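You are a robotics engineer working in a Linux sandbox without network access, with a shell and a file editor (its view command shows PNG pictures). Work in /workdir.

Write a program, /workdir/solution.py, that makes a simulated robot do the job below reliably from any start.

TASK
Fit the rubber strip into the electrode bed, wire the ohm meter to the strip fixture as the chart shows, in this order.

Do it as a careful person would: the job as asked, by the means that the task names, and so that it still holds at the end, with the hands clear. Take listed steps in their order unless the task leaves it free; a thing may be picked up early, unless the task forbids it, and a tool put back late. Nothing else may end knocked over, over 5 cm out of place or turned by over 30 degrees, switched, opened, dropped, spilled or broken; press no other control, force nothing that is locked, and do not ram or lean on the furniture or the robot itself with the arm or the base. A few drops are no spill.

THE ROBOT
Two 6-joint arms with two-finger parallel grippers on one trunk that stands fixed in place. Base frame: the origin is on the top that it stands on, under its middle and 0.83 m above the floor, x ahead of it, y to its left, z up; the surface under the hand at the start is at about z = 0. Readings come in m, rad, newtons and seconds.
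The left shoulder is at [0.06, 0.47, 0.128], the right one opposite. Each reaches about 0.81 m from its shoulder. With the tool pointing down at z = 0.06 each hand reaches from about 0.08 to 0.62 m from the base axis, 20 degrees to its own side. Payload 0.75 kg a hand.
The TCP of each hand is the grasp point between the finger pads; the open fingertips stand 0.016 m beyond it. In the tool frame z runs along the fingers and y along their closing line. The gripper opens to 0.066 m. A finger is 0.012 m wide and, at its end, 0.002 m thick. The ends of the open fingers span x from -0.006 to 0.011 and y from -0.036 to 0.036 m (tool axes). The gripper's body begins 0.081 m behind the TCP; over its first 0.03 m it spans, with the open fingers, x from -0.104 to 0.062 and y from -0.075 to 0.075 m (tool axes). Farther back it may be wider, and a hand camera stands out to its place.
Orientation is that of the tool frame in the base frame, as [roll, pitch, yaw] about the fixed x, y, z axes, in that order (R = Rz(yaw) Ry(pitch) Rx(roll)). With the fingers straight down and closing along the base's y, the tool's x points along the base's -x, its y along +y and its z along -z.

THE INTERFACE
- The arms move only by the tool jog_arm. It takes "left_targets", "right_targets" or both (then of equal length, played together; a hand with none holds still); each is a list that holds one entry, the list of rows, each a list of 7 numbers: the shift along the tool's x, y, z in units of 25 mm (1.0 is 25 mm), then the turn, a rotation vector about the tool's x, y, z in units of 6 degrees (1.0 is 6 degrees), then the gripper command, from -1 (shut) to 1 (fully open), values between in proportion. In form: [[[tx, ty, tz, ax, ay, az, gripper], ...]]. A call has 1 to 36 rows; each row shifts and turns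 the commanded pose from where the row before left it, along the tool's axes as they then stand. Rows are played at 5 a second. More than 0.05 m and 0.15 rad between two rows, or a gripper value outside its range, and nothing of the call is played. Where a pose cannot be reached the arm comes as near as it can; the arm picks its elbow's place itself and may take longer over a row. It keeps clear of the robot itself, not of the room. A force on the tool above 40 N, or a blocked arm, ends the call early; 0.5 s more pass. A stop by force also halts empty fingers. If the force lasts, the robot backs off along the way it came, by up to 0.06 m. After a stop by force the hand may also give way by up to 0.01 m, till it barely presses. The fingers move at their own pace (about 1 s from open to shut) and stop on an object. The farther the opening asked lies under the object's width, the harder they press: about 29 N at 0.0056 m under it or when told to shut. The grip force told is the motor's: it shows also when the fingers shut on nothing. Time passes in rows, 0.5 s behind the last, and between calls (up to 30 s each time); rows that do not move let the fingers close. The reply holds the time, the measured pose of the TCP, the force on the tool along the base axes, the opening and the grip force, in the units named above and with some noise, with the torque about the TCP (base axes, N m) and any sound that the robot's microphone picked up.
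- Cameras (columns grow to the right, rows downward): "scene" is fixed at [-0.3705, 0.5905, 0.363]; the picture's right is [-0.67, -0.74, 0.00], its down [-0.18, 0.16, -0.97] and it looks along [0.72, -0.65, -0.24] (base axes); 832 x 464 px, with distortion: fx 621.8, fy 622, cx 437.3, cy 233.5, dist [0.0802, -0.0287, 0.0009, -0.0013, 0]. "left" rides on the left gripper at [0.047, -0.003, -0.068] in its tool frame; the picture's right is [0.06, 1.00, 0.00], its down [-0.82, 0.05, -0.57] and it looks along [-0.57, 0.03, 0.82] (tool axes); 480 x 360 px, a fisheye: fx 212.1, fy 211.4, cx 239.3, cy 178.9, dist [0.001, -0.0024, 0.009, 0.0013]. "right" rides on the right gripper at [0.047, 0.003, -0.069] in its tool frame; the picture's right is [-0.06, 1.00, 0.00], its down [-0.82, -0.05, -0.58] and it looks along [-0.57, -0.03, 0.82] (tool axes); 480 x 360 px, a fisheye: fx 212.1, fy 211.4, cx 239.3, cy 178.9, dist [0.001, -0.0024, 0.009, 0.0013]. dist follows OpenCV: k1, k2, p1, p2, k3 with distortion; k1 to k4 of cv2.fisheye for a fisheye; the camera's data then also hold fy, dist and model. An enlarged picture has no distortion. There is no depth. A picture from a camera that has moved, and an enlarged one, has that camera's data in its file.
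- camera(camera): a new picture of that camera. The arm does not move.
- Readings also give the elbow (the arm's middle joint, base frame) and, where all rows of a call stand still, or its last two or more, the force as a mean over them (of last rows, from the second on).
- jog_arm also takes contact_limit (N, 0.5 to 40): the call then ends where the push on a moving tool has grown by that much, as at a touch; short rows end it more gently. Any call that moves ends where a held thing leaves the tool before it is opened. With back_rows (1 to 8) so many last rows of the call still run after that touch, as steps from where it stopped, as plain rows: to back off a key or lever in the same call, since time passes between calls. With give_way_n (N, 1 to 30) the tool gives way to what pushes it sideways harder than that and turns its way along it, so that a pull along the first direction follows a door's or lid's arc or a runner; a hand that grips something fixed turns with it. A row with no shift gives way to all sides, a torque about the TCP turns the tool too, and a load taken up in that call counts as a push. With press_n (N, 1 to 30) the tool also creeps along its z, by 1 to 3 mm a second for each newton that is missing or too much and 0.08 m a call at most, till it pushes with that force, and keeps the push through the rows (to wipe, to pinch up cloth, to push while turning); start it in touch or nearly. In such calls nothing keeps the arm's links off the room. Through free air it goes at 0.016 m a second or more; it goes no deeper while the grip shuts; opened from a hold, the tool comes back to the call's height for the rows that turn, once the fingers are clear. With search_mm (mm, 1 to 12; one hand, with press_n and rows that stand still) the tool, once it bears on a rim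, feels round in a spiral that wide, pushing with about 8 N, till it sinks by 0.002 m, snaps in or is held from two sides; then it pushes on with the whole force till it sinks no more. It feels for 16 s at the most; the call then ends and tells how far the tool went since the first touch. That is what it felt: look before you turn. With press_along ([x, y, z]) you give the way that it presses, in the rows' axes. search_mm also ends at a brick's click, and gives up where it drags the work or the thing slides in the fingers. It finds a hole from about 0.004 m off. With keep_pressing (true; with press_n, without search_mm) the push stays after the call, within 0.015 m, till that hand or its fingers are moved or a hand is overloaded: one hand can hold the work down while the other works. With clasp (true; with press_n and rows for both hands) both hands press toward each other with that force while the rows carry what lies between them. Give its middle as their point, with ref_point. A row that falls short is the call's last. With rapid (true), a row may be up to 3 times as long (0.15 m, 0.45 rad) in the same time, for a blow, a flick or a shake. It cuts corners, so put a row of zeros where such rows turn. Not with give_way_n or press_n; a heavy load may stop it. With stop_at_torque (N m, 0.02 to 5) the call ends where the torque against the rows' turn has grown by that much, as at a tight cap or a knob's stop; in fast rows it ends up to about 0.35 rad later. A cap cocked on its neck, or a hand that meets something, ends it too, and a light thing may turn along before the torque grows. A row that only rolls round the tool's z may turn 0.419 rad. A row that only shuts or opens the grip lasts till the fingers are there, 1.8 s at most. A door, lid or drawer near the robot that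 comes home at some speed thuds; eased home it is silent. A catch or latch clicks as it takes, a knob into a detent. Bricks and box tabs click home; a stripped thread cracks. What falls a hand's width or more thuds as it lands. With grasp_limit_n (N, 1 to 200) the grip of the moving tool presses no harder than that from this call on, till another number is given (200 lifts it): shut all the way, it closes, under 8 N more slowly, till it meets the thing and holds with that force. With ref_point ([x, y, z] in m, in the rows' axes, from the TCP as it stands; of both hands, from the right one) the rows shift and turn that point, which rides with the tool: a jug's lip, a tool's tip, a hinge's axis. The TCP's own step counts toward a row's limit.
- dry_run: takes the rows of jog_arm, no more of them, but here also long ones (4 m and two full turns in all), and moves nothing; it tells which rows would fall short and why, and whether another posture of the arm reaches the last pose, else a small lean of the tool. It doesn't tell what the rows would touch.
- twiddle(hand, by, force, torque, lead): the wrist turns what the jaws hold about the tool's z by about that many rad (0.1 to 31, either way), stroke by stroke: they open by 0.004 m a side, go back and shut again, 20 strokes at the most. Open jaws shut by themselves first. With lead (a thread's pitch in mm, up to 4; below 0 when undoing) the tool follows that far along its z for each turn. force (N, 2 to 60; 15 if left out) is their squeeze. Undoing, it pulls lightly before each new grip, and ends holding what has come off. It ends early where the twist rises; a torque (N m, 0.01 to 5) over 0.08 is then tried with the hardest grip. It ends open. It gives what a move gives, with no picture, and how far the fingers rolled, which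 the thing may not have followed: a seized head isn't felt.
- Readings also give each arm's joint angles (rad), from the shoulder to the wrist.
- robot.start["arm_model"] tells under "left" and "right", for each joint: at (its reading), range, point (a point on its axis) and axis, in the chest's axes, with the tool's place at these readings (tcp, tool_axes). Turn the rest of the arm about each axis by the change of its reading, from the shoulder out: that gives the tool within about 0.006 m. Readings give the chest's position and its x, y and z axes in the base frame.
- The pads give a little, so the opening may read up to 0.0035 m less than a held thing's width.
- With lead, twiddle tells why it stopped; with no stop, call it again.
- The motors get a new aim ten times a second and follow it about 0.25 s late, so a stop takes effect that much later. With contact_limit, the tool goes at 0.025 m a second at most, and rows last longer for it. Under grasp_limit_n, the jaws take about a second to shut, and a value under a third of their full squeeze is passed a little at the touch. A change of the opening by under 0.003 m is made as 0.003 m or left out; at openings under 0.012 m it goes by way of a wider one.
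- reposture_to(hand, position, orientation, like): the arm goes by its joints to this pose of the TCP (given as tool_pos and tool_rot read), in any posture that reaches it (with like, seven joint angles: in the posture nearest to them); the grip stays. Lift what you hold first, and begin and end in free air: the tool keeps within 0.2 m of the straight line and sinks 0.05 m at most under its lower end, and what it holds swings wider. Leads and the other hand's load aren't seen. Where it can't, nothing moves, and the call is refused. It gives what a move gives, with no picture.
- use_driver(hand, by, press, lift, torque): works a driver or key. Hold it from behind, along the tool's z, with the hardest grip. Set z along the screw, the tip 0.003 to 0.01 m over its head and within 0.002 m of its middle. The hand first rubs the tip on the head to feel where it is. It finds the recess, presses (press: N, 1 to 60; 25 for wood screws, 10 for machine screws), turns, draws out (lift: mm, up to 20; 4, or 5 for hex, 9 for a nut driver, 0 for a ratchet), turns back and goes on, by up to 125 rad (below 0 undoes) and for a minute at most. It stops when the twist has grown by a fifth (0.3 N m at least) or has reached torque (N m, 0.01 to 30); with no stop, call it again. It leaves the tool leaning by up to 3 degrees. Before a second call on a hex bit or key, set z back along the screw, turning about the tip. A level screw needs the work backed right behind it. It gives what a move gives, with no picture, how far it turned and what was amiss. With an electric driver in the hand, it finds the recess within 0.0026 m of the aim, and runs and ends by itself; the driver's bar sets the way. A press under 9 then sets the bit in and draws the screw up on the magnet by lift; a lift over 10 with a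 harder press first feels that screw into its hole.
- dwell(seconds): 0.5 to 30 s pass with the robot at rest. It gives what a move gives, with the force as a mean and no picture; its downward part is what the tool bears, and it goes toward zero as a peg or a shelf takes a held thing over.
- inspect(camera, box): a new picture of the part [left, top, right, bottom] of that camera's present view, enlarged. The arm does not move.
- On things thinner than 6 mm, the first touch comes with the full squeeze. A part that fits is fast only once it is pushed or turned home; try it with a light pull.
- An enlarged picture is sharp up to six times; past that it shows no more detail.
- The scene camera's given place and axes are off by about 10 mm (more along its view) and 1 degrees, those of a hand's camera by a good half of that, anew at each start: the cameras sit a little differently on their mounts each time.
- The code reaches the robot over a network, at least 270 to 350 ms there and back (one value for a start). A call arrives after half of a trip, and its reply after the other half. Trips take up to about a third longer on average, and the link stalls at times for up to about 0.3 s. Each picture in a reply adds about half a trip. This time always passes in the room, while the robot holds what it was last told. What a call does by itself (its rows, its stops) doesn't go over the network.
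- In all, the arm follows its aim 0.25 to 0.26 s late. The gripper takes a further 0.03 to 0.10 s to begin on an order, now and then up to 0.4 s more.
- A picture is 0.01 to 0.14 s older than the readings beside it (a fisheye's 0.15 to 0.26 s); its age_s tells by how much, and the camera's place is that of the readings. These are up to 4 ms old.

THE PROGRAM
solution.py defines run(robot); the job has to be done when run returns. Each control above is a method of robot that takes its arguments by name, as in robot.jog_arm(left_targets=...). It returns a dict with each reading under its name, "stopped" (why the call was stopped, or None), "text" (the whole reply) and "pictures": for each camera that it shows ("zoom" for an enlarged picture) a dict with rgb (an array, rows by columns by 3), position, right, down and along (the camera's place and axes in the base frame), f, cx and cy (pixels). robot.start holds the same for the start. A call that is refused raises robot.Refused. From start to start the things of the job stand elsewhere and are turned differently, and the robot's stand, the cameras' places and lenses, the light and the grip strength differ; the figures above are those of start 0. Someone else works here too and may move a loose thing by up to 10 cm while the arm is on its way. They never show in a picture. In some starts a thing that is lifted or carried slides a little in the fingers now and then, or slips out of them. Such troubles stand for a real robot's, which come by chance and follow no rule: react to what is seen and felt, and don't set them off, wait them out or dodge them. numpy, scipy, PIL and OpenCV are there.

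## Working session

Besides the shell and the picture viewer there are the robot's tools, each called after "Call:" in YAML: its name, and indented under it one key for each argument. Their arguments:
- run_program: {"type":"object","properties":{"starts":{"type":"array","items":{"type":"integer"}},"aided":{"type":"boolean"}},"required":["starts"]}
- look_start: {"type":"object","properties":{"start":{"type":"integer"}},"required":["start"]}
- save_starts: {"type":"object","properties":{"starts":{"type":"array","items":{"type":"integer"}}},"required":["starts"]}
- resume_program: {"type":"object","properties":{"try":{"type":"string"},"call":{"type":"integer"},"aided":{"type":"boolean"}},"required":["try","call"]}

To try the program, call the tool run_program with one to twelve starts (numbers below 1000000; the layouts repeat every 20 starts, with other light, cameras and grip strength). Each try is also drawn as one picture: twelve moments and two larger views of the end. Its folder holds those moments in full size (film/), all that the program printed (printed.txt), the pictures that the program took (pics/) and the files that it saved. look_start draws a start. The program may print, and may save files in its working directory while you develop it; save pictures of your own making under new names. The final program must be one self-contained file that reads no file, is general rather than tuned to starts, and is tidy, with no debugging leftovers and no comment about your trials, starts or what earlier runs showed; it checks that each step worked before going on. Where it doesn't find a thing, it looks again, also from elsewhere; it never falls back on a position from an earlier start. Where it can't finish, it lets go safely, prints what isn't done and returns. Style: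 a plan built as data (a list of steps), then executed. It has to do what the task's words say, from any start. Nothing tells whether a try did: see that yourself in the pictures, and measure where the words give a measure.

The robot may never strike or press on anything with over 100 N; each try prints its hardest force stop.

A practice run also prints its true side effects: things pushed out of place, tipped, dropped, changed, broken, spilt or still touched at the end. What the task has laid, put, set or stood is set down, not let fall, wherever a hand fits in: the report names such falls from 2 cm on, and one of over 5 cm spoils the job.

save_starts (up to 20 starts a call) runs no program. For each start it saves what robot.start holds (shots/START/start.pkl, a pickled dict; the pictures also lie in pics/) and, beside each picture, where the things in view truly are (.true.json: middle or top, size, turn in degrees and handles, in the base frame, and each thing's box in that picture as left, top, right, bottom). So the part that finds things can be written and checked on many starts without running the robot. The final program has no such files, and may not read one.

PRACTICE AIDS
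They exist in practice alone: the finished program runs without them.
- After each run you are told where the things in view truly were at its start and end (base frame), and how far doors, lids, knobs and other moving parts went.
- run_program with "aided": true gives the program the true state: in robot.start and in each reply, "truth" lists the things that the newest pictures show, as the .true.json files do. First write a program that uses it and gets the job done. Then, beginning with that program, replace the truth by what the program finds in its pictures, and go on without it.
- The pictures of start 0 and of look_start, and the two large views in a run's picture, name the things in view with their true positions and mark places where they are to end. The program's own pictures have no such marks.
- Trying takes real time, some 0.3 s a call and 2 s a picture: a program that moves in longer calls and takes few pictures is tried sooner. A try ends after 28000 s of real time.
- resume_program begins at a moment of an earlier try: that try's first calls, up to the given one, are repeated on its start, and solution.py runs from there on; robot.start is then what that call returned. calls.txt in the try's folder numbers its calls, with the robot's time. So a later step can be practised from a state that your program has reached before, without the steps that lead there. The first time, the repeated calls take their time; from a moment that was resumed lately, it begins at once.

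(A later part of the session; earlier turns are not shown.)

```bash
cd /workdir && ls && wc -l p*.py && cat p1_geom.py p2_vision.py
```

```text
__pycache__
ba0.py
build.sh
cal.py
cal2.py
cal3.py
dbg.py
dev.py
edge.py
fing.py
kin.py
main.py
mont.py
p1_geom.py
p2_vision.py
p3_shapes.py
p4_things.py
p5_arm.py
p6_job.py
pics
runs
shots
solution.py
start0
t_find.py
t_front.py
t_hand.py
t_plug.py
t_reach.py
t_stiff.py
v
   93 p1_geom.py
  162 p2_vision.py
  108 p3_shapes.py
  105 p4_things.py
  322 p5_arm.py
  436 p6_job.py
 1226 total
"""Fit the rubber strip into the electrode bed, then wire the ohm meter to the fixture.

The arms' readings are several degrees off, so each arm first calibrates itself on the two boxes. From
then on every thing is placed by fitting its edges to pictures of the hand cameras.
"""
from itertools import product

import cv2
import numpy as np
from scipy.spatial.transform import Rotation

MM = 0.001
DEG = np.pi / 180
X, Y, Z = np.eye(3)


class Trouble(Exception):
    """A step did not work out."""


# ---------------------------------------------------------------- poses (4 x 4)

def turn(vector):
    return cv2.Rodrigues(np.asarray(vector, float))[0]


def turn_vector(matrix):
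    return Rotation.from_matrix(matrix).as_rotvec()


def pose(place=(0, 0, 0), axes=np.eye(3)):
    T = np.eye(4)
    T[:3, :3], T[:3, 3] = axes, place
    return T


def squared(axes):
    u, _, v = np.linalg.svd(axes)
    return u @ v


def inv(T):
    return pose(-T[:3, :3].T @ T[:3, 3], T[:3, :3].T)


def apply(T, points):
    return np.asarray(points, float) @ T[:3, :3].T + T[:3, 3]


def step_pose(v):
    """The pose of a small step [shift, turn]."""
    return pose(v[:3], turn(v[3:]))


def step_between(A, B):
    D = inv(A) @ B
    return np.r_[D[:3, 3], turn_vector(D[:3, :3])]


def level(place, yaw=0.0):
    return pose(place, turn(Z * yaw))


def yaw_of(T):
    return np.arctan2(T[1, 0], T[0, 0])


def wrap(angle):
    return (angle + np.pi) % (2 * np.pi) - np.pi


def shifted(T, by):
    return pose(T[:3, 3] + by, T[:3, :3])


def raised(T, height):
    return shifted(T, Z * max(0.0, height - T[2, 3]))


def hand_pose(place, yaw=0.0, tilt=0.0, roll=0.0):
    """Fingers down and camera looking along yaw; tilt swings the fingers forward."""
    return pose(place, turn(Z * yaw) @ turn(X * roll) @ turn(-Y * tilt) @ np.diag([-1.0, 1.0, -1.0]))


def unit(v):
    return v / np.maximum(np.linalg.norm(v, axis=-1, keepdims=True), 1e-12)


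def spread(shift_mm, turn_deg):
    """Covariance of a pose from its standard deviations."""
    return np.diag(np.r_[np.ones(3) * shift_mm * MM, np.ones(3) * turn_deg * DEG] ** 2)


# ---------------------------------------------------------------- pictures and edge fitting

class Picture:
    """A hand camera's picture; `eye` is the camera's calibrated pose, `veil` hides the fingers."""

    def __init__(self, data):
        self.data = data
        self.rgb = data["rgb"].astype(np.float32)
        self.height, self.width = self.rgb.shape[:2]
        axes = np.array([data["right"], data["down"], data["along"]]).T
        self.read_eye = pose(data["position"], squared(axes))
        self.eye = self.read_eye
        self.joints = None
        self.veil = []

    def project(self, points):
        """Pixels of points given in the camera's frame."""
        d = self.data
        x, y, z = points[..., 0], points[..., 1], points[..., 2]
        if d.get("model") == "fisheye":
            r = np.hypot(x, y) + 1e-12
            t = np.arctan2(r, z)
            scale = t * np.polyval(np.r_[d["dist"][::-1], 1], t * t) / r
        else:
            scale = 1 / np.maximum(z, 1e-4)
        return np.stack([d["cx"] + d["f"] * x * scale, d["cy"] + d.get("fy", d["f"]) * y * scale], -1)

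    def shows(self, points, margin=0.01):
        """Which points (camera frame) lie in the picture and clear of the fingers."""
        uv, rays = self.project(points), unit(points)
        inside = (uv > 2).all(-1) & (uv < [self.width - 3, self.height - 3]).all(-1) & (rays[..., 2] > 0.45)
        for planes in self.veil:
            inside &= (rays @ planes.T).max(-1) > margin
        return inside

    def hide(self, points):
        """Take no notice of what lies behind the convex body with these corners (camera frame)."""
        hull = points[cv2.convexHull(np.float32(points[:, :2] / points[:, 2:]), returnPoints=False)[:, 0]]
        normals = unit(np.cross(hull, np.roll(hull, 1, 0)))
        self.veil = [*self.veil, -normals * np.sign(normals @ hull.mean(0))[:, None]]

    def flatten(self, plane, size, grain):
        """The picture laid onto the xy plane of a pose, centred on it, and where that is in view."""
        u, v = np.meshgrid(*[(np.arange(int(s / grain)) - int(s / grain) // 2) * grain for s in size])
        points = apply(inv(self.eye) @ plane, np.dstack([u, v, 0 * u]))
        return sample(self.rgb, self.project(points)), self.shows(points)


def sample(image, uv):
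    uv = np.asarray(uv, np.float32)
    return cv2.remap(image, uv[..., 0], uv[..., 1], cv2.INTER_LINEAR, borderMode=cv2.BORDER_REPLICATE)


def blur(image, sigma):
    return cv2.GaussianBlur(image, (0, 0), sigma)


# An edge sample is a row [point, tangent, side, sign]: with sign 1 the picture's tone rises toward
# side, with -1 it falls, with 0 it may do either.

def line(a, b, side, sign, count, trim=0.1):
    a, b = np.asarray(a, float), np.asarray(b, float)
    points = a + np.linspace(trim, 1 - trim, count)[:, None] * (b - a)
    return np.c_[points, np.tile(np.r_[unit(b - a), side, sign], (count, 1))]


def ring(centre, radius, sign, count):
    """A circle round the x axis."""
    a = np.arange(count) * 2 * np.pi / count
    out = np.c_[0 * a, np.cos(a), np.sin(a)]
    return np.c_[centre + radius * out, np.cross(X, out), out, np.full(count, sign)]


def edge_pixels(picture, T, edges):
    """Where the samples fall in the picture, and their normals there."""
    points = apply(T, edges[:, :3])
    uv = picture.project(points)
    along = unit(picture.project(points + 1e-4 * edges[:, 3:6] @ T[:3, :3].T) - uv)
    side = picture.project(points + 1e-4 * edges[:, 6:9] @ T[:3, :3].T) - uv
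    normal = along[:, ::-1] * [-1, 1]
    return uv, normal * np.sign((normal * side).sum(1))[:, None]


def edges_in_view(picture, shape, T):
    edges = shape(inv(T)[:3, 3])
    return edges[picture.shows(apply(T, edges[:, :3]))]


def seek_edges(tone, uv, normal, sign, reach, least):
    """For each sample, the strongest step of tone along its normal: its offset, and whether there is one."""
    offsets = np.arange(-reach - 1.5, reach + 1.51, 0.5)
    across = uv[:, None] + normal[:, None] * offsets[:, None]
    along = (normal[:, ::-1] * [-1, 1])[:, None]
    profile = np.mean([sample(tone, across + k * along) for k in (-2, -1, 0, 1, 2)], 0)
    slope = profile[:, 2:] - profile[:, :-2]
    slope = np.where(sign[:, None] == 0, np.abs(slope), slope * sign[:, None])
    k = slope[:, 1:-1].argmax(1) + 1
    before, peak, after = (slope[np.arange(len(k)), k + j] for j in (-1, 0, 1))
    found = (peak > least) & (peak >= before) & (peak >= after)
    fine = 0.25 * (before - after) / np.minimum(before - 2 * peak + after, -1e-6)
    return offsets[k + 1] + np.clip(fine, -0.5, 0.5), found


def search_pose(picture, tone, shape, T, cov, cap=6.0):
    """The pose near T at which the shape's edges lie best on the picture's, from coarse to fine."""
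    edges = edges_in_view(picture, shape, T)
    if len(edges) < 8:
        return T
    edges = edges[::1 + len(edges) // 200]
    uv, normal = edge_pixels(picture, T, edges)
    random = np.random.default_rng(0)
    root = np.linalg.cholesky(cov)
    seeds, width = np.zeros((1, 6)), None
    for count, scale in ((5000, 1.0), (2500, 0.3), (1200, 0.1)):
        draws = seeds[random.integers(len(seeds), size=count)] + scale * random.normal(size=(count, 6))
        draws[:len(seeds)] = seeds
        steps = draws @ root.T
        points = edges[:, :3] @ Rotation.from_rotvec(steps[:, 3:]).as_matrix().transpose(0, 2, 1)
        moved = picture.project(apply(T, points + steps[:, None, :3]))
        width = width or np.median(np.abs(((moved - uv) * normal).sum(-1)))
        sigma = np.clip(0.3 * width * scale, 1.0, 8.0)
        soft = blur(tone, sigma)
        slope = (sample(soft, moved + normal * sigma / 2) - sample(soft, moved - normal * sigma / 2))
        slope = np.where(edges[:, 9] == 0, np.abs(slope), slope * edges[:, 9])
        score = np.tanh(slope / cap).mean(1) - 0.004 * (draws ** 2).sum(1)
        seeds = draws[np.argsort(-score)[:12]]
    return T @ step_pose(root @ seeds[0])


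class Fit:
    """A shape's pose in the camera's frame, its covariance, and the share of its edges that were met."""

    def __init__(self, T, cov, share, count):
        self.T, self.cov, self.share, self.count = T, cov, share, count


def fit_shape(picture, tone, shape, expected, cov, start=None, least=2.0, reaches=(6, 4, 3, 2, 2)):
    """Fit a shape, expected at a pose with that covariance, to the steps of tone in a picture."""
    T = search_pose(picture, tone, shape, expected if start is None else start, cov)
    tone, prior = blur(tone, 0.8), np.linalg.inv(cov)
    for reach in reaches:
        edges = edges_in_view(picture, shape, T)
        if len(edges) < 8:
            return Fit(T, cov, 0.0, 0)
        uv, normal = edge_pixels(picture, T, edges)
        offset, found = seek_edges(tone, uv, normal, edges[:, 9], reach, least)
        target = uv + normal * offset[:, None]
        for _ in range(4):
            points = apply(T, edges[:, :3])
            uv = picture.project(points)
            miss = ((uv - target) * normal).sum(1)
            pull = np.stack([((picture.project(points + 1e-6 * a) - uv) * normal).sum(1) / 1e-6
                             for a in T[:3, :3].T], 1)
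            rows = np.c_[pull, np.cross(edges[:, :3], pull)]
            weight = found / (1 + (miss / (0.35 * reach)) ** 2) / 1.2 ** 2
            information = rows.T @ (rows * weight[:, None]) + prior
            gradient = rows.T @ (weight * miss) + prior @ step_between(expected, T)
            T = T @ step_pose(-np.linalg.solve(information, gradient))
    met = found & (np.abs(miss) < 1.3)
    return Fit(T, np.linalg.inv(information), met.mean(), int(met.sum()))
```

```bash
cd /workdir && cat p3_shapes.py p4_things.py
```

```text
# ---------------------------------------------------------------- shapes
# A shape is a function from the camera's place, in the thing's frame, to the edge samples seen from there.

# A finger's outline for shut jaws (tool frame): far flank, far and near corner of its end, near flank.
FINGER = np.array([[-9.2, 2.0, -4.9], [-1.7, -0.1, 15.3], [8.5, 0.0, 15.5], [10.7, 8.6, 1.3]]) * MM

# A box's frame lies on the table under the middle of its front; x points into it.
BOX_SIZE = {"fixture": np.array([119.2, 93.9, 56.1]) * MM, "meter": np.array([119.0, 93.9, 92.5]) * MM}
SOCKETS = {"fixture": ["A", "B", "C", "D", "E"],
           "meter": ["FORCE +", "SENSE +", "GUARD", "SENSE -", "FORCE -"]}
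SOCKET_PLACES = np.array([[0, 64 - 32 * k, 30] for k in range(5)]) * MM
SOCKET_RINGS = ((8.5 * MM, 1, 24), (4.25 * MM, -1, 12), (2.4 * MM, 1, 8))
BED = np.array([35.7, 0, 71.4]) * MM  # the middle of the bed, level with the top of its brackets


def finger_outline(opening, side):
    return (FINGER + Y * opening / 2) * [1, side, 1]


def fingers_shape(opening):
    parts = []
    for side in (1, -1):
        flank, far, near, back = finger_outline(opening, side)
        parts += [line(far, flank, -side * Y, 1, 16), line(far, near, -side * Y, 1, 10, 0.15),
                  line(near, back, Z + side * Y / 2, 1, 16)]
    return lambda eye: np.vstack(parts)


def bracket_edges():
    parts = []
    for end in (1, -1):
        def at(x, y):
            return BED + np.array([x, end * y, 0]) * MM
        parts += [line(at(-15, 55), at(15, 55), Y, 0, 12), line(at(-11, 51), at(11, 51), -end * Y, -1, 8)]
        for f in (1, -1):
            parts += [line(at(15 * f, 30), at(15 * f, 55), X, 0, 10),
                      line(at(11 * f, 30), at(11 * f, 51), -f * X, -1, 8),
                      line(at(11 * f, 30), at(15 * f, 30), Y, 0, 3, 0.3)]
    return np.vstack(parts)


def box_shape(name, density=1):
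    depth, half, height = BOX_SIZE[name]
    front = [ring(place, radius, sign, count * density)
             for place in SOCKET_PLACES for radius, sign, count in SOCKET_RINGS]
    front += [line([0, -half, 0], [0, half, 0], Z, 1, 24 * density)]
    top = [line([0, -half, height], [0, half, height], Z, 0, 16 * density)]
    for s in (1, -1):
        front += [line([0, s * half, 0], [0, s * half, height], -s * Y, 1, 10)]
        top += [line([0, s * half, height], [depth, s * half, height], Y, 0, 12)]
    if name == "fixture":
        top += [bracket_edges()]

    def shape(eye):
        return np.vstack(top + front if unit(eye - SOCKET_PLACES[2])[0] < -0.25 else top)
    return shape


def socket_shape(place):
    edges = np.vstack([ring(place, radius, sign, 2 * count) for radius, sign, count in SOCKET_RINGS])
    return lambda eye: edges


def whiteness(rgb):
    return rgb.min(-1)


def sockets_template(grain):
    """The row of sockets of either box, as its whiteness looks from straight ahead."""
    y, z = np.meshgrid(np.arange(-54, 55) * grain, np.arange(-9, 10) * grain)
    radius = np.min([np.hypot(y - place[1], z) for place in SOCKET_PLACES], 0)
    dark = (radius < 8.5 * MM) & ((radius > 4.25 * MM) | (radius < 2.4 * MM))
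    return blur(1 - dark.astype(np.float32), 1.0)


def find_box(picture, name):
    """Search a whole picture for a box by its row of sockets; gives its pose in the camera's frame, or None."""
    grain = 1.5 * MM
    template = sockets_template(grain)
    origin = picture.eye[:3, 3]
    sight = np.array([0.2, 0, SOCKET_PLACES[2, 2] - origin[2]])
    guesses = []
    for scale in 1.05 ** np.arange(-9, 8):
        for roll in np.arange(-9, 10, 3) * DEG:
            plane = pose(origin + scale * sight, turn(X * roll) @ np.array([-Y, -Z, X]).T)
            flat, seen = picture.flatten(plane, (0.6, 0.24), grain)
            match = cv2.matchTemplate(blur(whiteness(flat), 0.8) * seen, template, cv2.TM_CCOEFF_NORMED)
            for _ in range(2):
                _, score, _, corner = cv2.minMaxLoc(match)
                match[:, max(0, corner[0] - 90):corner[0] + 90] = 0
                pixel = np.add(corner, np.array(template.shape[::-1]) // 2) - np.array(seen.shape[::-1]) // 2
                T = plane @ pose(np.r_[pixel * grain, 0], np.array([Z, -X, -Y]).T) @ pose(-SOCKET_PLACES[2])
                if score > 0.45 and box_kind(picture, T) == name:
                    guesses.append((score, inv(picture.eye) @ T))
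    fits = [fit_shape(picture, whiteness(picture.rgb), box_shape(name), T, spread(6, 4))
            for _, T in sorted(guesses, key=lambda guess: -guess[0])[:4]]
    best = max(fits, key=lambda fit: fit.count, default=None)
    return best.T if best and best.share > 0.6 and best.count > 150 else None


def box_kind(picture, T):
    """The meter's sockets are coloured, the fixture's are grey."""
    rims = np.array([ring(place, 6.4 * MM, 0, 12)[:, :3] for place in SOCKET_PLACES[:4]])
    colours = sample(picture.rgb, picture.project(apply(inv(picture.eye) @ T, rims))).mean(1)
    shares = colours / (colours.sum(1, keepdims=True) + 1)
    return "meter" if shares.std(0).max() > 0.035 else "fixture"


# ---------------------------------------------------------------- loose things

def solid_outline(parts, eye, spacing, hiders=()):
    """Edge samples round convex parts, each a cloud of corners, as seen from eye; the tone falls outward."""
    ahead = unit(parts[0].mean(0) - eye)
    across = unit(np.cross(ahead, Y if abs(ahead[1]) < 0.7 else X))
    axes = np.array([across, np.cross(ahead, across), ahead])

    def flat(points):
        seen = (points - eye) @ axes.T
        return (1000 * seen[:, :2] / seen[:, 2:]).astype(np.float32)

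    hulls = [part[cv2.convexHull(flat(part), returnPoints=False)[:, 0]] for part in [*parts, *hiders]]
    rows = []
    for hull in hulls[:len(parts)]:
        loop = np.vstack([hull, hull[:1]])
        way = np.r_[0, np.cumsum(np.linalg.norm(np.diff(flat(loop), axis=0), axis=1))]
        at = np.arange(0, way[-1], 1000 * spacing / np.linalg.norm(hull.mean(0) - eye))
        k = np.searchsorted(way, at, side="right") - 1
        points = loop[k] + ((at - way[k]) / (way[k + 1] - way[k]))[:, None] * (loop[k + 1] - loop[k])
        tangent = unit(loop[k + 1] - loop[k])
        out = unit(np.cross(tangent, points - eye))
        out *= np.sign((out * (points - hull.mean(0))).sum(1))[:, None]
        others = [flat(other) for other in hulls if other is not hull]
        free = [all(cv2.pointPolygonTest(other, (float(u), float(v)), True) < -3 for other in others)
                for u, v in flat(points)]
        rows.append(np.c_[points, tangent, out, -np.ones(len(k))][free])
    return np.vstack(rows)


def corners(low, high, rounding=0.0):
    signs = np.array(list(product((-1, 1), repeat=3)))
    ball = unit(np.array([v for v in product(range(3), repeat=3) if max(v) == 2], float))
    middle, half = np.add(low, high) / 2, np.subtract(high, low) / 2
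    return np.unique((middle + signs[:, None] * (half - rounding + rounding * ball)).reshape(-1, 3), axis=0)


def cone(*ends):
    return np.vstack([ring(X * x, radius, 0, 24)[:, :3] for x, radius in ends])


# A plug's frame lies at the root of its pin; x points along the pin.
PIN = 18 * MM
PLUG_BODY = corners([-30, -6, -6], [0, 6, 6], 2) * MM
PLUG_RELIEF = cone((-30, 4.5), (-40, 3)) * MM
PLUG_CORD = cone((-40, 2.5), (-60, 3.5)) * MM
PLUG_PIN = cone((0, 2.5), (18, 2.5)) * MM

# For each colour of lead: its hue in degrees, and the mix of red, green and blue that sets it off from grey.
COLOURS = {"red": (0, [1, -0.5, -0.5]), "yellow": (47, [0.5, 0.5, -1]), "green": (135, [-0.5, 1, -0.5]),
           "blue": (220, [-0.5, -0.5, 1]), "black": (None, [-0.5, -0.5, -0.5])}

# A template is a list of (x from, x to, |y| from, |y| to, weight), in mm: the weighted means that make its score.
PLUG_TEMPLATE = [(-27, -3, 3, 5.5, 0.8), (-48, -30, 0, 2, 0.2), (-30, 0, 11, 15, -0.5), (6, 16, 0, 8, -0.6),
                 (-52, -43, 5, 11, -0.4)]
STRIP_TEMPLATE = [(-47, 47, 0, 8, 1.0), (-50, 50, 15, 21, -0.7), (-63, -55, 0, 10, -0.3), (55, 63, 0, 10, -0.3)]

# The strip's frame lies in its middle; x runs along it.
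STRIP = corners([-50, -10, -3], [50, 10, 3]) * MM


def strip_shape(eye):
    return solid_outline([STRIP], eye, 1.5 * MM)


def plug_shape(eye):
    return solid_outline([PLUG_BODY, PLUG_RELIEF], eye, 0.7 * MM, [PLUG_CORD])


def tone_of(picture, colour):
    return picture.rgb @ np.float32(COLOURS[colour][1])


def likeness(rgb, colour, grain):
    """How much each pixel of a flattened picture looks like this colour, from 0 to 1."""
    hue, saturation, value = cv2.split(cv2.cvtColor(rgb, cv2.COLOR_RGB2HSV))
    if colour == "black":
        around = cv2.medianBlur(value.astype(np.uint8), 2 * int(0.03 / grain) + 1) + 1.0
        return np.clip((1 - value / around) / 0.4, 0, 1) * np.clip((0.5 - saturation) / 0.15, 0, 1)
    off = np.abs((hue - COLOURS[colour][0] + 180) % 360 - 180)
    return np.clip((24 - off) / 8, 0, 1) * np.clip((saturation - 0.3) / 0.2, 0, 1) * (value > 30)


def find_flat(picture, colour, template, middle, size, least, grain=1.5 * MM):
    """Things of this colour and outline that lie level round a place: (score, pose), the best first."""
    flat, seen = picture.flatten(pose(middle), size, grain)
    like = np.where(seen, likeness(flat, colour, grain), 0.25).astype(np.float32)
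    half = int(np.abs(np.array(template)[:, :4]).max() * MM / grain) + 3
    u, v = np.meshgrid(*[np.arange(-half, half + 1) * grain / MM] * 2)
    yaws, scores = np.arange(0, 360, 6) * DEG, []
    for yaw in yaws:
        x, y = u * np.cos(yaw) + v * np.sin(yaw), np.abs(v * np.cos(yaw) - u * np.sin(yaw))
        zones = [np.clip(np.min([x - x0, x1 - x, y - y0 if y0 else y1 - y, y1 - y], 0) + 0.5, 0, 1)
                 for x0, x1, y0, y1, _ in template]
        kernel = sum(zone * row[4] / zone.sum() for zone, row in zip(zones, template))
        scores.append(cv2.filter2D(like, -1, kernel.astype(np.float32), borderType=cv2.BORDER_CONSTANT))
    best, which, found = np.max(scores, 0), np.argmax(scores, 0), []
    while best.max() > least and len(found) < 4:
        _, score, _, peak = cv2.minMaxLoc(best)
        place = np.r_[(peak - np.array(best.shape[::-1]) // 2) * grain, 0] + middle
        found.append((score, level(place, yaws[which[peak[::-1]]])))
        cv2.circle(best, peak, int(0.02 / grain), 0, -1)
    return found
```

```bash
cd /workdir && cat p5_arm.py
```

```text
# ---------------------------------------------------------------- arms

JOINTS = [0, 1, 3, 4, 5, 6]  # the readings' third joint is fixed
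FULL_OPENING = 0.066


class Chain:
    """An arm's kinematics as its motors know it."""

    def __init__(self, start, side):
        model, chest = start["arm_model"][side], np.array(start["chest position"])
        self.zero = np.array(model["at"])[JOINTS]
        self.low, self.high = np.array(model["range"])[JOINTS].T
        self.points = np.array(model["point"])[JOINTS] + chest
        self.axes = unit(np.array(model["axis"])[JOINTS])
        self.tool = pose(model["tcp"] + chest, squared(np.array(model["tool_axes"]).T))

    def forward(self, joints):
        """The tool's pose, and its Jacobian in the base's axes."""
        T, points, axes = np.eye(4), [], []
        for point, axis, angle in zip(self.points, self.axes, joints - self.zero):
            points.append(apply(T, point))
            axes.append(T[:3, :3] @ axis)
            R = turn(axis * angle)
            T = T @ pose(point - R @ point, R)
        T = T @ self.tool
        return T, np.c_[np.cross(axes, T[:3, 3] - points), axes].T

    def solve(self, goal, joints):
        for _ in range(60):
            T, jacobian = self.forward(joints)
            miss = np.r_[goal[:3, 3] - T[:3, 3], turn_vector(goal[:3, :3] @ T[:3, :3].T)]
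            if np.abs(miss).max() < 1e-5:
                return joints
            step = np.linalg.solve(jacobian.T @ jacobian + 1e-6 * np.eye(6), jacobian.T @ miss)
            joints = joints + step * min(1.0, 0.3 / np.abs(step).max())
        raise Trouble("a pose is out of reach")


def read_pose(reply, side):
    return pose(reply[side + "_tool_pos"], Rotation.from_euler("xyz", reply[side + "_tool_rot"]).as_matrix())


class Arm:
    """One arm. Its poses are true ones: `errors` holds what its readings are off by."""

    # joint offsets, shift of the arm's foot, shift and turn of the camera on its mount
    ERRORS = np.r_[np.array([1, 0.6, 1, 4, 4, 5]) * DEG, [5 * MM] * 3, [2 * MM] * 3, [0.5 * DEG] * 3]
    LAG = np.array([2.0, 12.0, 5.5, 5.0, 4.0, 2.0]) * 1e-3  # friction holds each joint this far behind its aim
    STIFFNESS = np.array([67.0, 230.0, 270.0, 75.0, 190.0, 7.5])  # N m per rad

    def __init__(self, start, side):
        self.side, self.sign = side, 1 if side == "left" else -1
        self.chain = Chain(start, side)
        self.lens = Picture(start["pictures"][side])
        self.read_mount = inv(read_pose(start, side)) @ self.lens.read_eye
        self.mount = self.read_mount
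        self.errors = np.zeros(len(self.ERRORS))
        self.note(start)
        self.home, self.aim, self.grip = self.joints, read_pose(start, side), 1.0
        self.slack = np.zeros(6)  # the aim that would leave each joint just where it is, less its reading

    def note(self, reply):
        joints = np.array(reply[self.side + "_joint angles"])[JOINTS]
        T, jacobian = self.chain.forward(joints)
        self.joints = joints + np.linalg.pinv(jacobian[:3]) @ (reply[self.side + "_tool_pos"] - T[:3, 3])
        self.opening = reply[self.side + "_opening"]
        self.force = np.array(reply[self.side + "_contact_force"])

    def eye_at(self, joints, errors):
        flange = shifted(self.chain.forward(joints + errors[:6])[0], errors[6:9])
        return flange @ self.mount @ step_pose(errors[9:])

    def tool_at(self, joints):
        return self.eye_at(joints, self.errors) @ inv(self.mount)

    @property
    def tool(self):
        return self.tool_at(self.joints)

    def joints_for(self, tool, seed):
        flange = tool @ self.mount @ inv(step_pose(self.errors[9:])) @ inv(self.mount)
        return self.chain.solve(shifted(flange, -self.errors[6:9]), seed + self.errors[:6]) - self.errors[:6]

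    def set_opening(self, opening):
        self.grip = float(np.clip(2 * opening / FULL_OPENING - 1, -1, 1))

    def posture(self, tool):
        """The joints for a pose, with the wrist's roll within half a turn."""
        joints = self.joints_for(tool, self.home)
        return np.r_[joints[:5], wrap(joints[5])]

    def reaches(self, tool):
        try:
            joints = self.posture(tool)
        except Trouble:
            return False
        return min((joints - self.chain.low).min(), (self.chain.high - joints).min()) > 2 * DEG

    def rows_for(self, start, goal, pace):
        swing = np.linalg.norm(step_between(start, goal)[3:])
        if swing > 1.0:
            swing = max(swing, np.abs(self.posture(goal) - self.posture(start)).max())
        return int(max(np.linalg.norm(goal[:3, 3] - start[:3, 3]) / pace, swing / min(0.11, 6 * pace))) + 1

    def route(self, goals, counts):
        """The joints, row by row, along straight lines through these poses. Wide turns go the wrist's way round."""
        path, T = [self.joints], self.tool
        for goal, count in zip(goals, counts):
            swing, first = turn_vector(T[:3, :3].T @ goal[:3, :3]), path[-1]
            wide = np.linalg.norm(swing) > 2.0
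            last = self.posture(goal) if wide else None
            for share in np.arange(1, count + 1) / count:
                axes = self.tool_at(first + share * (last - first))[:3, :3] if wide else T[:3, :3] @ turn(share * swing)
                path.append(self.joints_for(pose(T[:3, 3] + share * (goal - T)[:3, 3], axes), path[-1]))
            T = goal

    def aims_for(self, path):
        """What to ask of the motors so that, in spite of friction, the joints follow a path."""
        aims, lead = [], np.zeros(6)
        for before, joints in zip(path, path[1:]):
            moving = np.abs(joints - before) > 4e-4
            lead = np.where(moving, np.sign(joints - before), lead)
            aims.append(joints + self.slack + lead * self.LAG)
        return aims

    def run_up(self, start, near, end):
        """Aims that draw back to one pose and pass through the next two with every joint sliding one way.

        Friction then errs in the same way each time. Also gives the joints that are meant at the end.
        """
        start, near, end = (self.joints_for(T, self.joints) for T in (start, near, end))
        way = np.sign(end - start)
        start = near - way * np.maximum(np.abs(near - start), 0.004)
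        lead = self.slack + way * self.LAG
        back = self.slack - way * self.LAG
        forth = [*np.linspace(start, near, 4), *np.linspace(near, end, 3)[1:], end]
        return [start + back] * 2 + [joints + lead for joints in forth], end

    def strain(self, point, force):
        """How far each joint's aim has to lead for the hand to press with this force at that point."""
        T, jacobian = self.chain.forward(self.joints + self.errors[:6])
        return jacobian.T @ np.r_[force, np.cross(point - self.tool[:3, 3], force)] / self.STIFFNESS

    def rows_to(self, aims):
        rows = []
        for joints in aims:
            step = step_between(self.aim, self.chain.forward(joints)[0])
            count = int(max(np.linalg.norm(step[:3]) / 0.048, np.linalg.norm(step[3:]) / 0.145)) + 1
            start = self.aim
            for k in range(1, count + 1):
                part = step_between(self.aim, start @ step_pose(step * k / count))
                rows.append([*map(float, part[:3] / 0.025), *map(float, part[3:] / (6 * DEG)), self.grip])
                self.aim = self.aim @ step_pose(part)
        return rows

    def still_rows(self, count):
        return [[0.0] * 6 + [self.grip]] * count

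    def learn_slack(self, path):
        """Update the slack from where a free move along this path came to rest."""
        behind = self.chain.solve(self.aim, self.joints) - self.joints
        moved, last = self.joints - path[0], path[-1] - path[max(0, len(path) - 3)]
        sliding = (np.abs(moved) > 1.5e-3) & (np.abs(last) > 4e-4)
        gain = np.clip(0.4 + np.abs(path[-1] - path[0]).max() * 3, 0.4, 1.0)
        self.slack = np.where(sliding, self.slack + gain * (behind - np.sign(last) * self.LAG - self.slack),
                              self.slack + 0.7 * (np.clip(self.slack, behind - self.LAG, behind + self.LAG) - self.slack))

    def veil(self):
        """For each finger, three planes through the camera that bound its outline."""
        planes = []
        for side in (1, -1):
            outline = apply(inv(self.mount), finger_outline(self.opening, side))
            normals = unit(np.cross(outline[:-1], outline[1:]))
            within = outline[[0, 3]].mean(0)
            planes.append(-normals * np.sign(normals @ within)[:, None])
        return planes


class Rig:
    """Both arms, their cameras, and what is known of the arms' errors and of the boxes' places."""

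    VIEW_NOISE = spread(0.7, 0.25)  # what the error model leaves unexplained in a camera's pose

    def __init__(self, robot):
        self.robot = robot
        self.left, self.right = self.arms = [Arm(robot.start, side) for side in ("left", "right")]
        self.boxes = {"fixture": np.zeros(4), "meter": np.zeros(4)}  # x, y, z, yaw
        box_spread = [0, 0, 0.3 * MM, 0]
        self.cov = np.diag(np.r_[Arm.ERRORS, Arm.ERRORS, box_spread, box_spread] ** 2)

    # ---- moving

    def note(self, reply):
        for arm in self.arms:
            arm.note(reply)
        return reply

    def play(self, rows, may_stop=False):
        """Play rows, given per arm, in as few calls as they fit in."""
        length = max(map(len, rows.values()))
        rows = {arm: own + arm.still_rows(length - len(own)) for arm, own in rows.items()}
        for first in range(0, length, 36):
            reply = self.note(self.robot.jog_arm(**{arm.side + "_targets": [own[first:first + 36]]
                                                    for arm, own in rows.items()}))
            if reply["stopped"]:
                for arm in self.arms:
                    arm.aim = read_pose(reply, arm.side)
                if may_stop:
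                    break
                raise Trouble(reply["stopped"])
        return reply

    def move(self, goals, pace=0.03, rest=2):
        """Move arms in step, each through as many poses; pace is the longest way in a row."""
        counts = np.max([[arm.rows_for(*leg, pace) for leg in zip([arm.tool, *poses], poses)]
                         for arm, poses in goals.items()], 0)
        paths = {arm: arm.route(poses, counts) for arm, poses in goals.items()}
        self.play({arm: arm.rows_to(arm.aims_for(path)) + arm.still_rows(rest) for arm, path in paths.items()})
        for arm, path in paths.items():
            arm.learn_slack(path)

    def run_up(self, goals, learn=0.0):
        """Each arm runs up through its three poses; learn is the share of the miss that goes into its slack."""
        plans = {arm: arm.run_up(*poses) for arm, poses in goals.items()}
        self.play({arm: arm.rows_to(aims) for arm, (aims, _) in plans.items()})
        for arm, (_, end) in plans.items():
            arm.slack = arm.slack + learn * (end - arm.joints)

    def ease(self, arms):
        """Let these arms stop pushing."""
        self.play({arm: arm.rows_to([arm.joints + arm.slack]) + arm.still_rows(1) for arm in arms})

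    def set_jaws(self, openings):
        for arm, opening in openings.items():
            arm.set_opening(opening)
        self.play({arm: arm.still_rows(4) for arm in openings})

    # ---- looking

    def look(self, arm, points=None, margin=8):
        """A picture from this hand; enlarged on these points if any are given."""
        if points is None:
            data = self.robot.camera(camera=arm.side)["pictures"][arm.side]
        else:
            uv = arm.lens.project(apply(inv(arm.tool @ arm.mount), points))
            size = np.array([arm.lens.width, arm.lens.height])
            half = np.clip(np.ptp(uv, axis=0).max() / 2 + margin, 40, 150)
            middle = np.clip((uv.min(0) + uv.max(0)) / 2, half, size - half)
            box = [int(v) for v in np.r_[middle - half, middle + half]]
            data = self.robot.inspect(camera=arm.side, box=box)["pictures"]["zoom"]
        picture = Picture(data)
        picture.joints = arm.chain.solve(picture.read_eye @ inv(arm.read_mount), arm.joints)
        picture.eye = arm.eye_at(picture.joints, arm.errors)
        picture.veil = arm.veil()
        return picture

    def box(self, name):
        return level(self.boxes[name][:3], self.boxes[name][3])

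    def expect_box(self, arm, picture, name):
        """Where a box should lie in the camera's frame, and how that depends on all that is estimated."""
        def seen(errors, box):
            return inv(arm.eye_at(picture.joints, errors)) @ level(box[:3], box[3])
        count, box = len(Arm.ERRORS), self.boxes[name]
        T, jacobian = seen(arm.errors, box), np.zeros((6, len(self.cov)))
        for k, nudge in enumerate(1e-5 * np.eye(count)):
            jacobian[:, self.arms.index(arm) * count + k] = step_between(T, seen(arm.errors + nudge, box)) / 1e-5
        for k, nudge in enumerate(1e-5 * np.eye(4)):
            column = 2 * count + 4 * list(self.boxes).index(name) + k
            jacobian[:, column] = step_between(T, seen(arm.errors, box + nudge)) / 1e-5
        return T, jacobian, jacobian @ self.cov @ jacobian.T + self.VIEW_NOISE

    def correct(self, picture, arm, step, jacobian, cov, remaining):
        """A Kalman update from a fit that moved an expected pose by step and left that covariance."""
        gain = self.cov @ jacobian.T @ np.linalg.inv(cov)
        change = gain @ step
        self.cov = self.cov - gain @ (cov - remaining) @ gain.T
        count = len(Arm.ERRORS)
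        for k, each in enumerate(self.arms):
            each.errors = each.errors + change[k * count:(k + 1) * count]
        for k, name in enumerate(self.boxes):
            self.boxes[name] = self.boxes[name] + change[2 * count + 4 * k:][:4]
        picture.eye = arm.eye_at(picture.joints, arm.errors)

    def doubt(self, name, shift_mm, turn_deg):
        """Allow for a box having moved."""
        first = 2 * len(Arm.ERRORS) + 4 * list(self.boxes).index(name)
        self.cov[first:first + 4, first:first + 4] += np.diag([shift_mm * MM, shift_mm * MM, 0, turn_deg * DEG]) ** 2

    def first_sight(self, arm, picture, name, T):
        """Take in a box that was found, at T in the camera's frame, with nothing to go by."""
        found = picture.eye @ T
        self.boxes[name] = np.r_[found[:2, 3], 0, yaw_of(found)]
        self.doubt(name, 100, 20)
        expected, jacobian, cov = self.expect_box(arm, picture, name)
        remaining = np.linalg.inv(np.linalg.inv(cov) + np.linalg.inv(spread(2, 1)))
        step = remaining @ np.linalg.solve(spread(2, 1), step_between(expected, T))
        self.correct(picture, arm, step, jacobian, cov, remaining)

    def sight(self, arm, picture, name, shape=None):
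        """Fit a known box in a picture and learn from it; gives its pose as this picture shows it, or None."""
        expected, jacobian, cov = self.expect_box(arm, picture, name)
        fit = fit_shape(picture, whiteness(picture.rgb), shape or box_shape(name), expected, cov)
        if fit.share < 0.5 or fit.count < 25:
            return None
        self.correct(picture, arm, step_between(expected, fit.T), jacobian, cov, fit.cov)
        return picture.eye @ fit.T

    def find_fingers(self, arm):
        """Measure where the camera sits relative to the fingers."""
        outline = np.vstack([finger_outline(arm.opening, side) for side in (1, -1)])
        picture = self.look(arm, apply(arm.tool, outline), margin=22)
        picture.veil = []
        fit = fit_shape(picture, picture.rgb.mean(-1), fingers_shape(arm.opening), inv(arm.read_mount),
                        spread(5, 0.6))
        if fit.share > 0.75:
            arm.mount = inv(fit.T)
        return fit.share > 0.75
```

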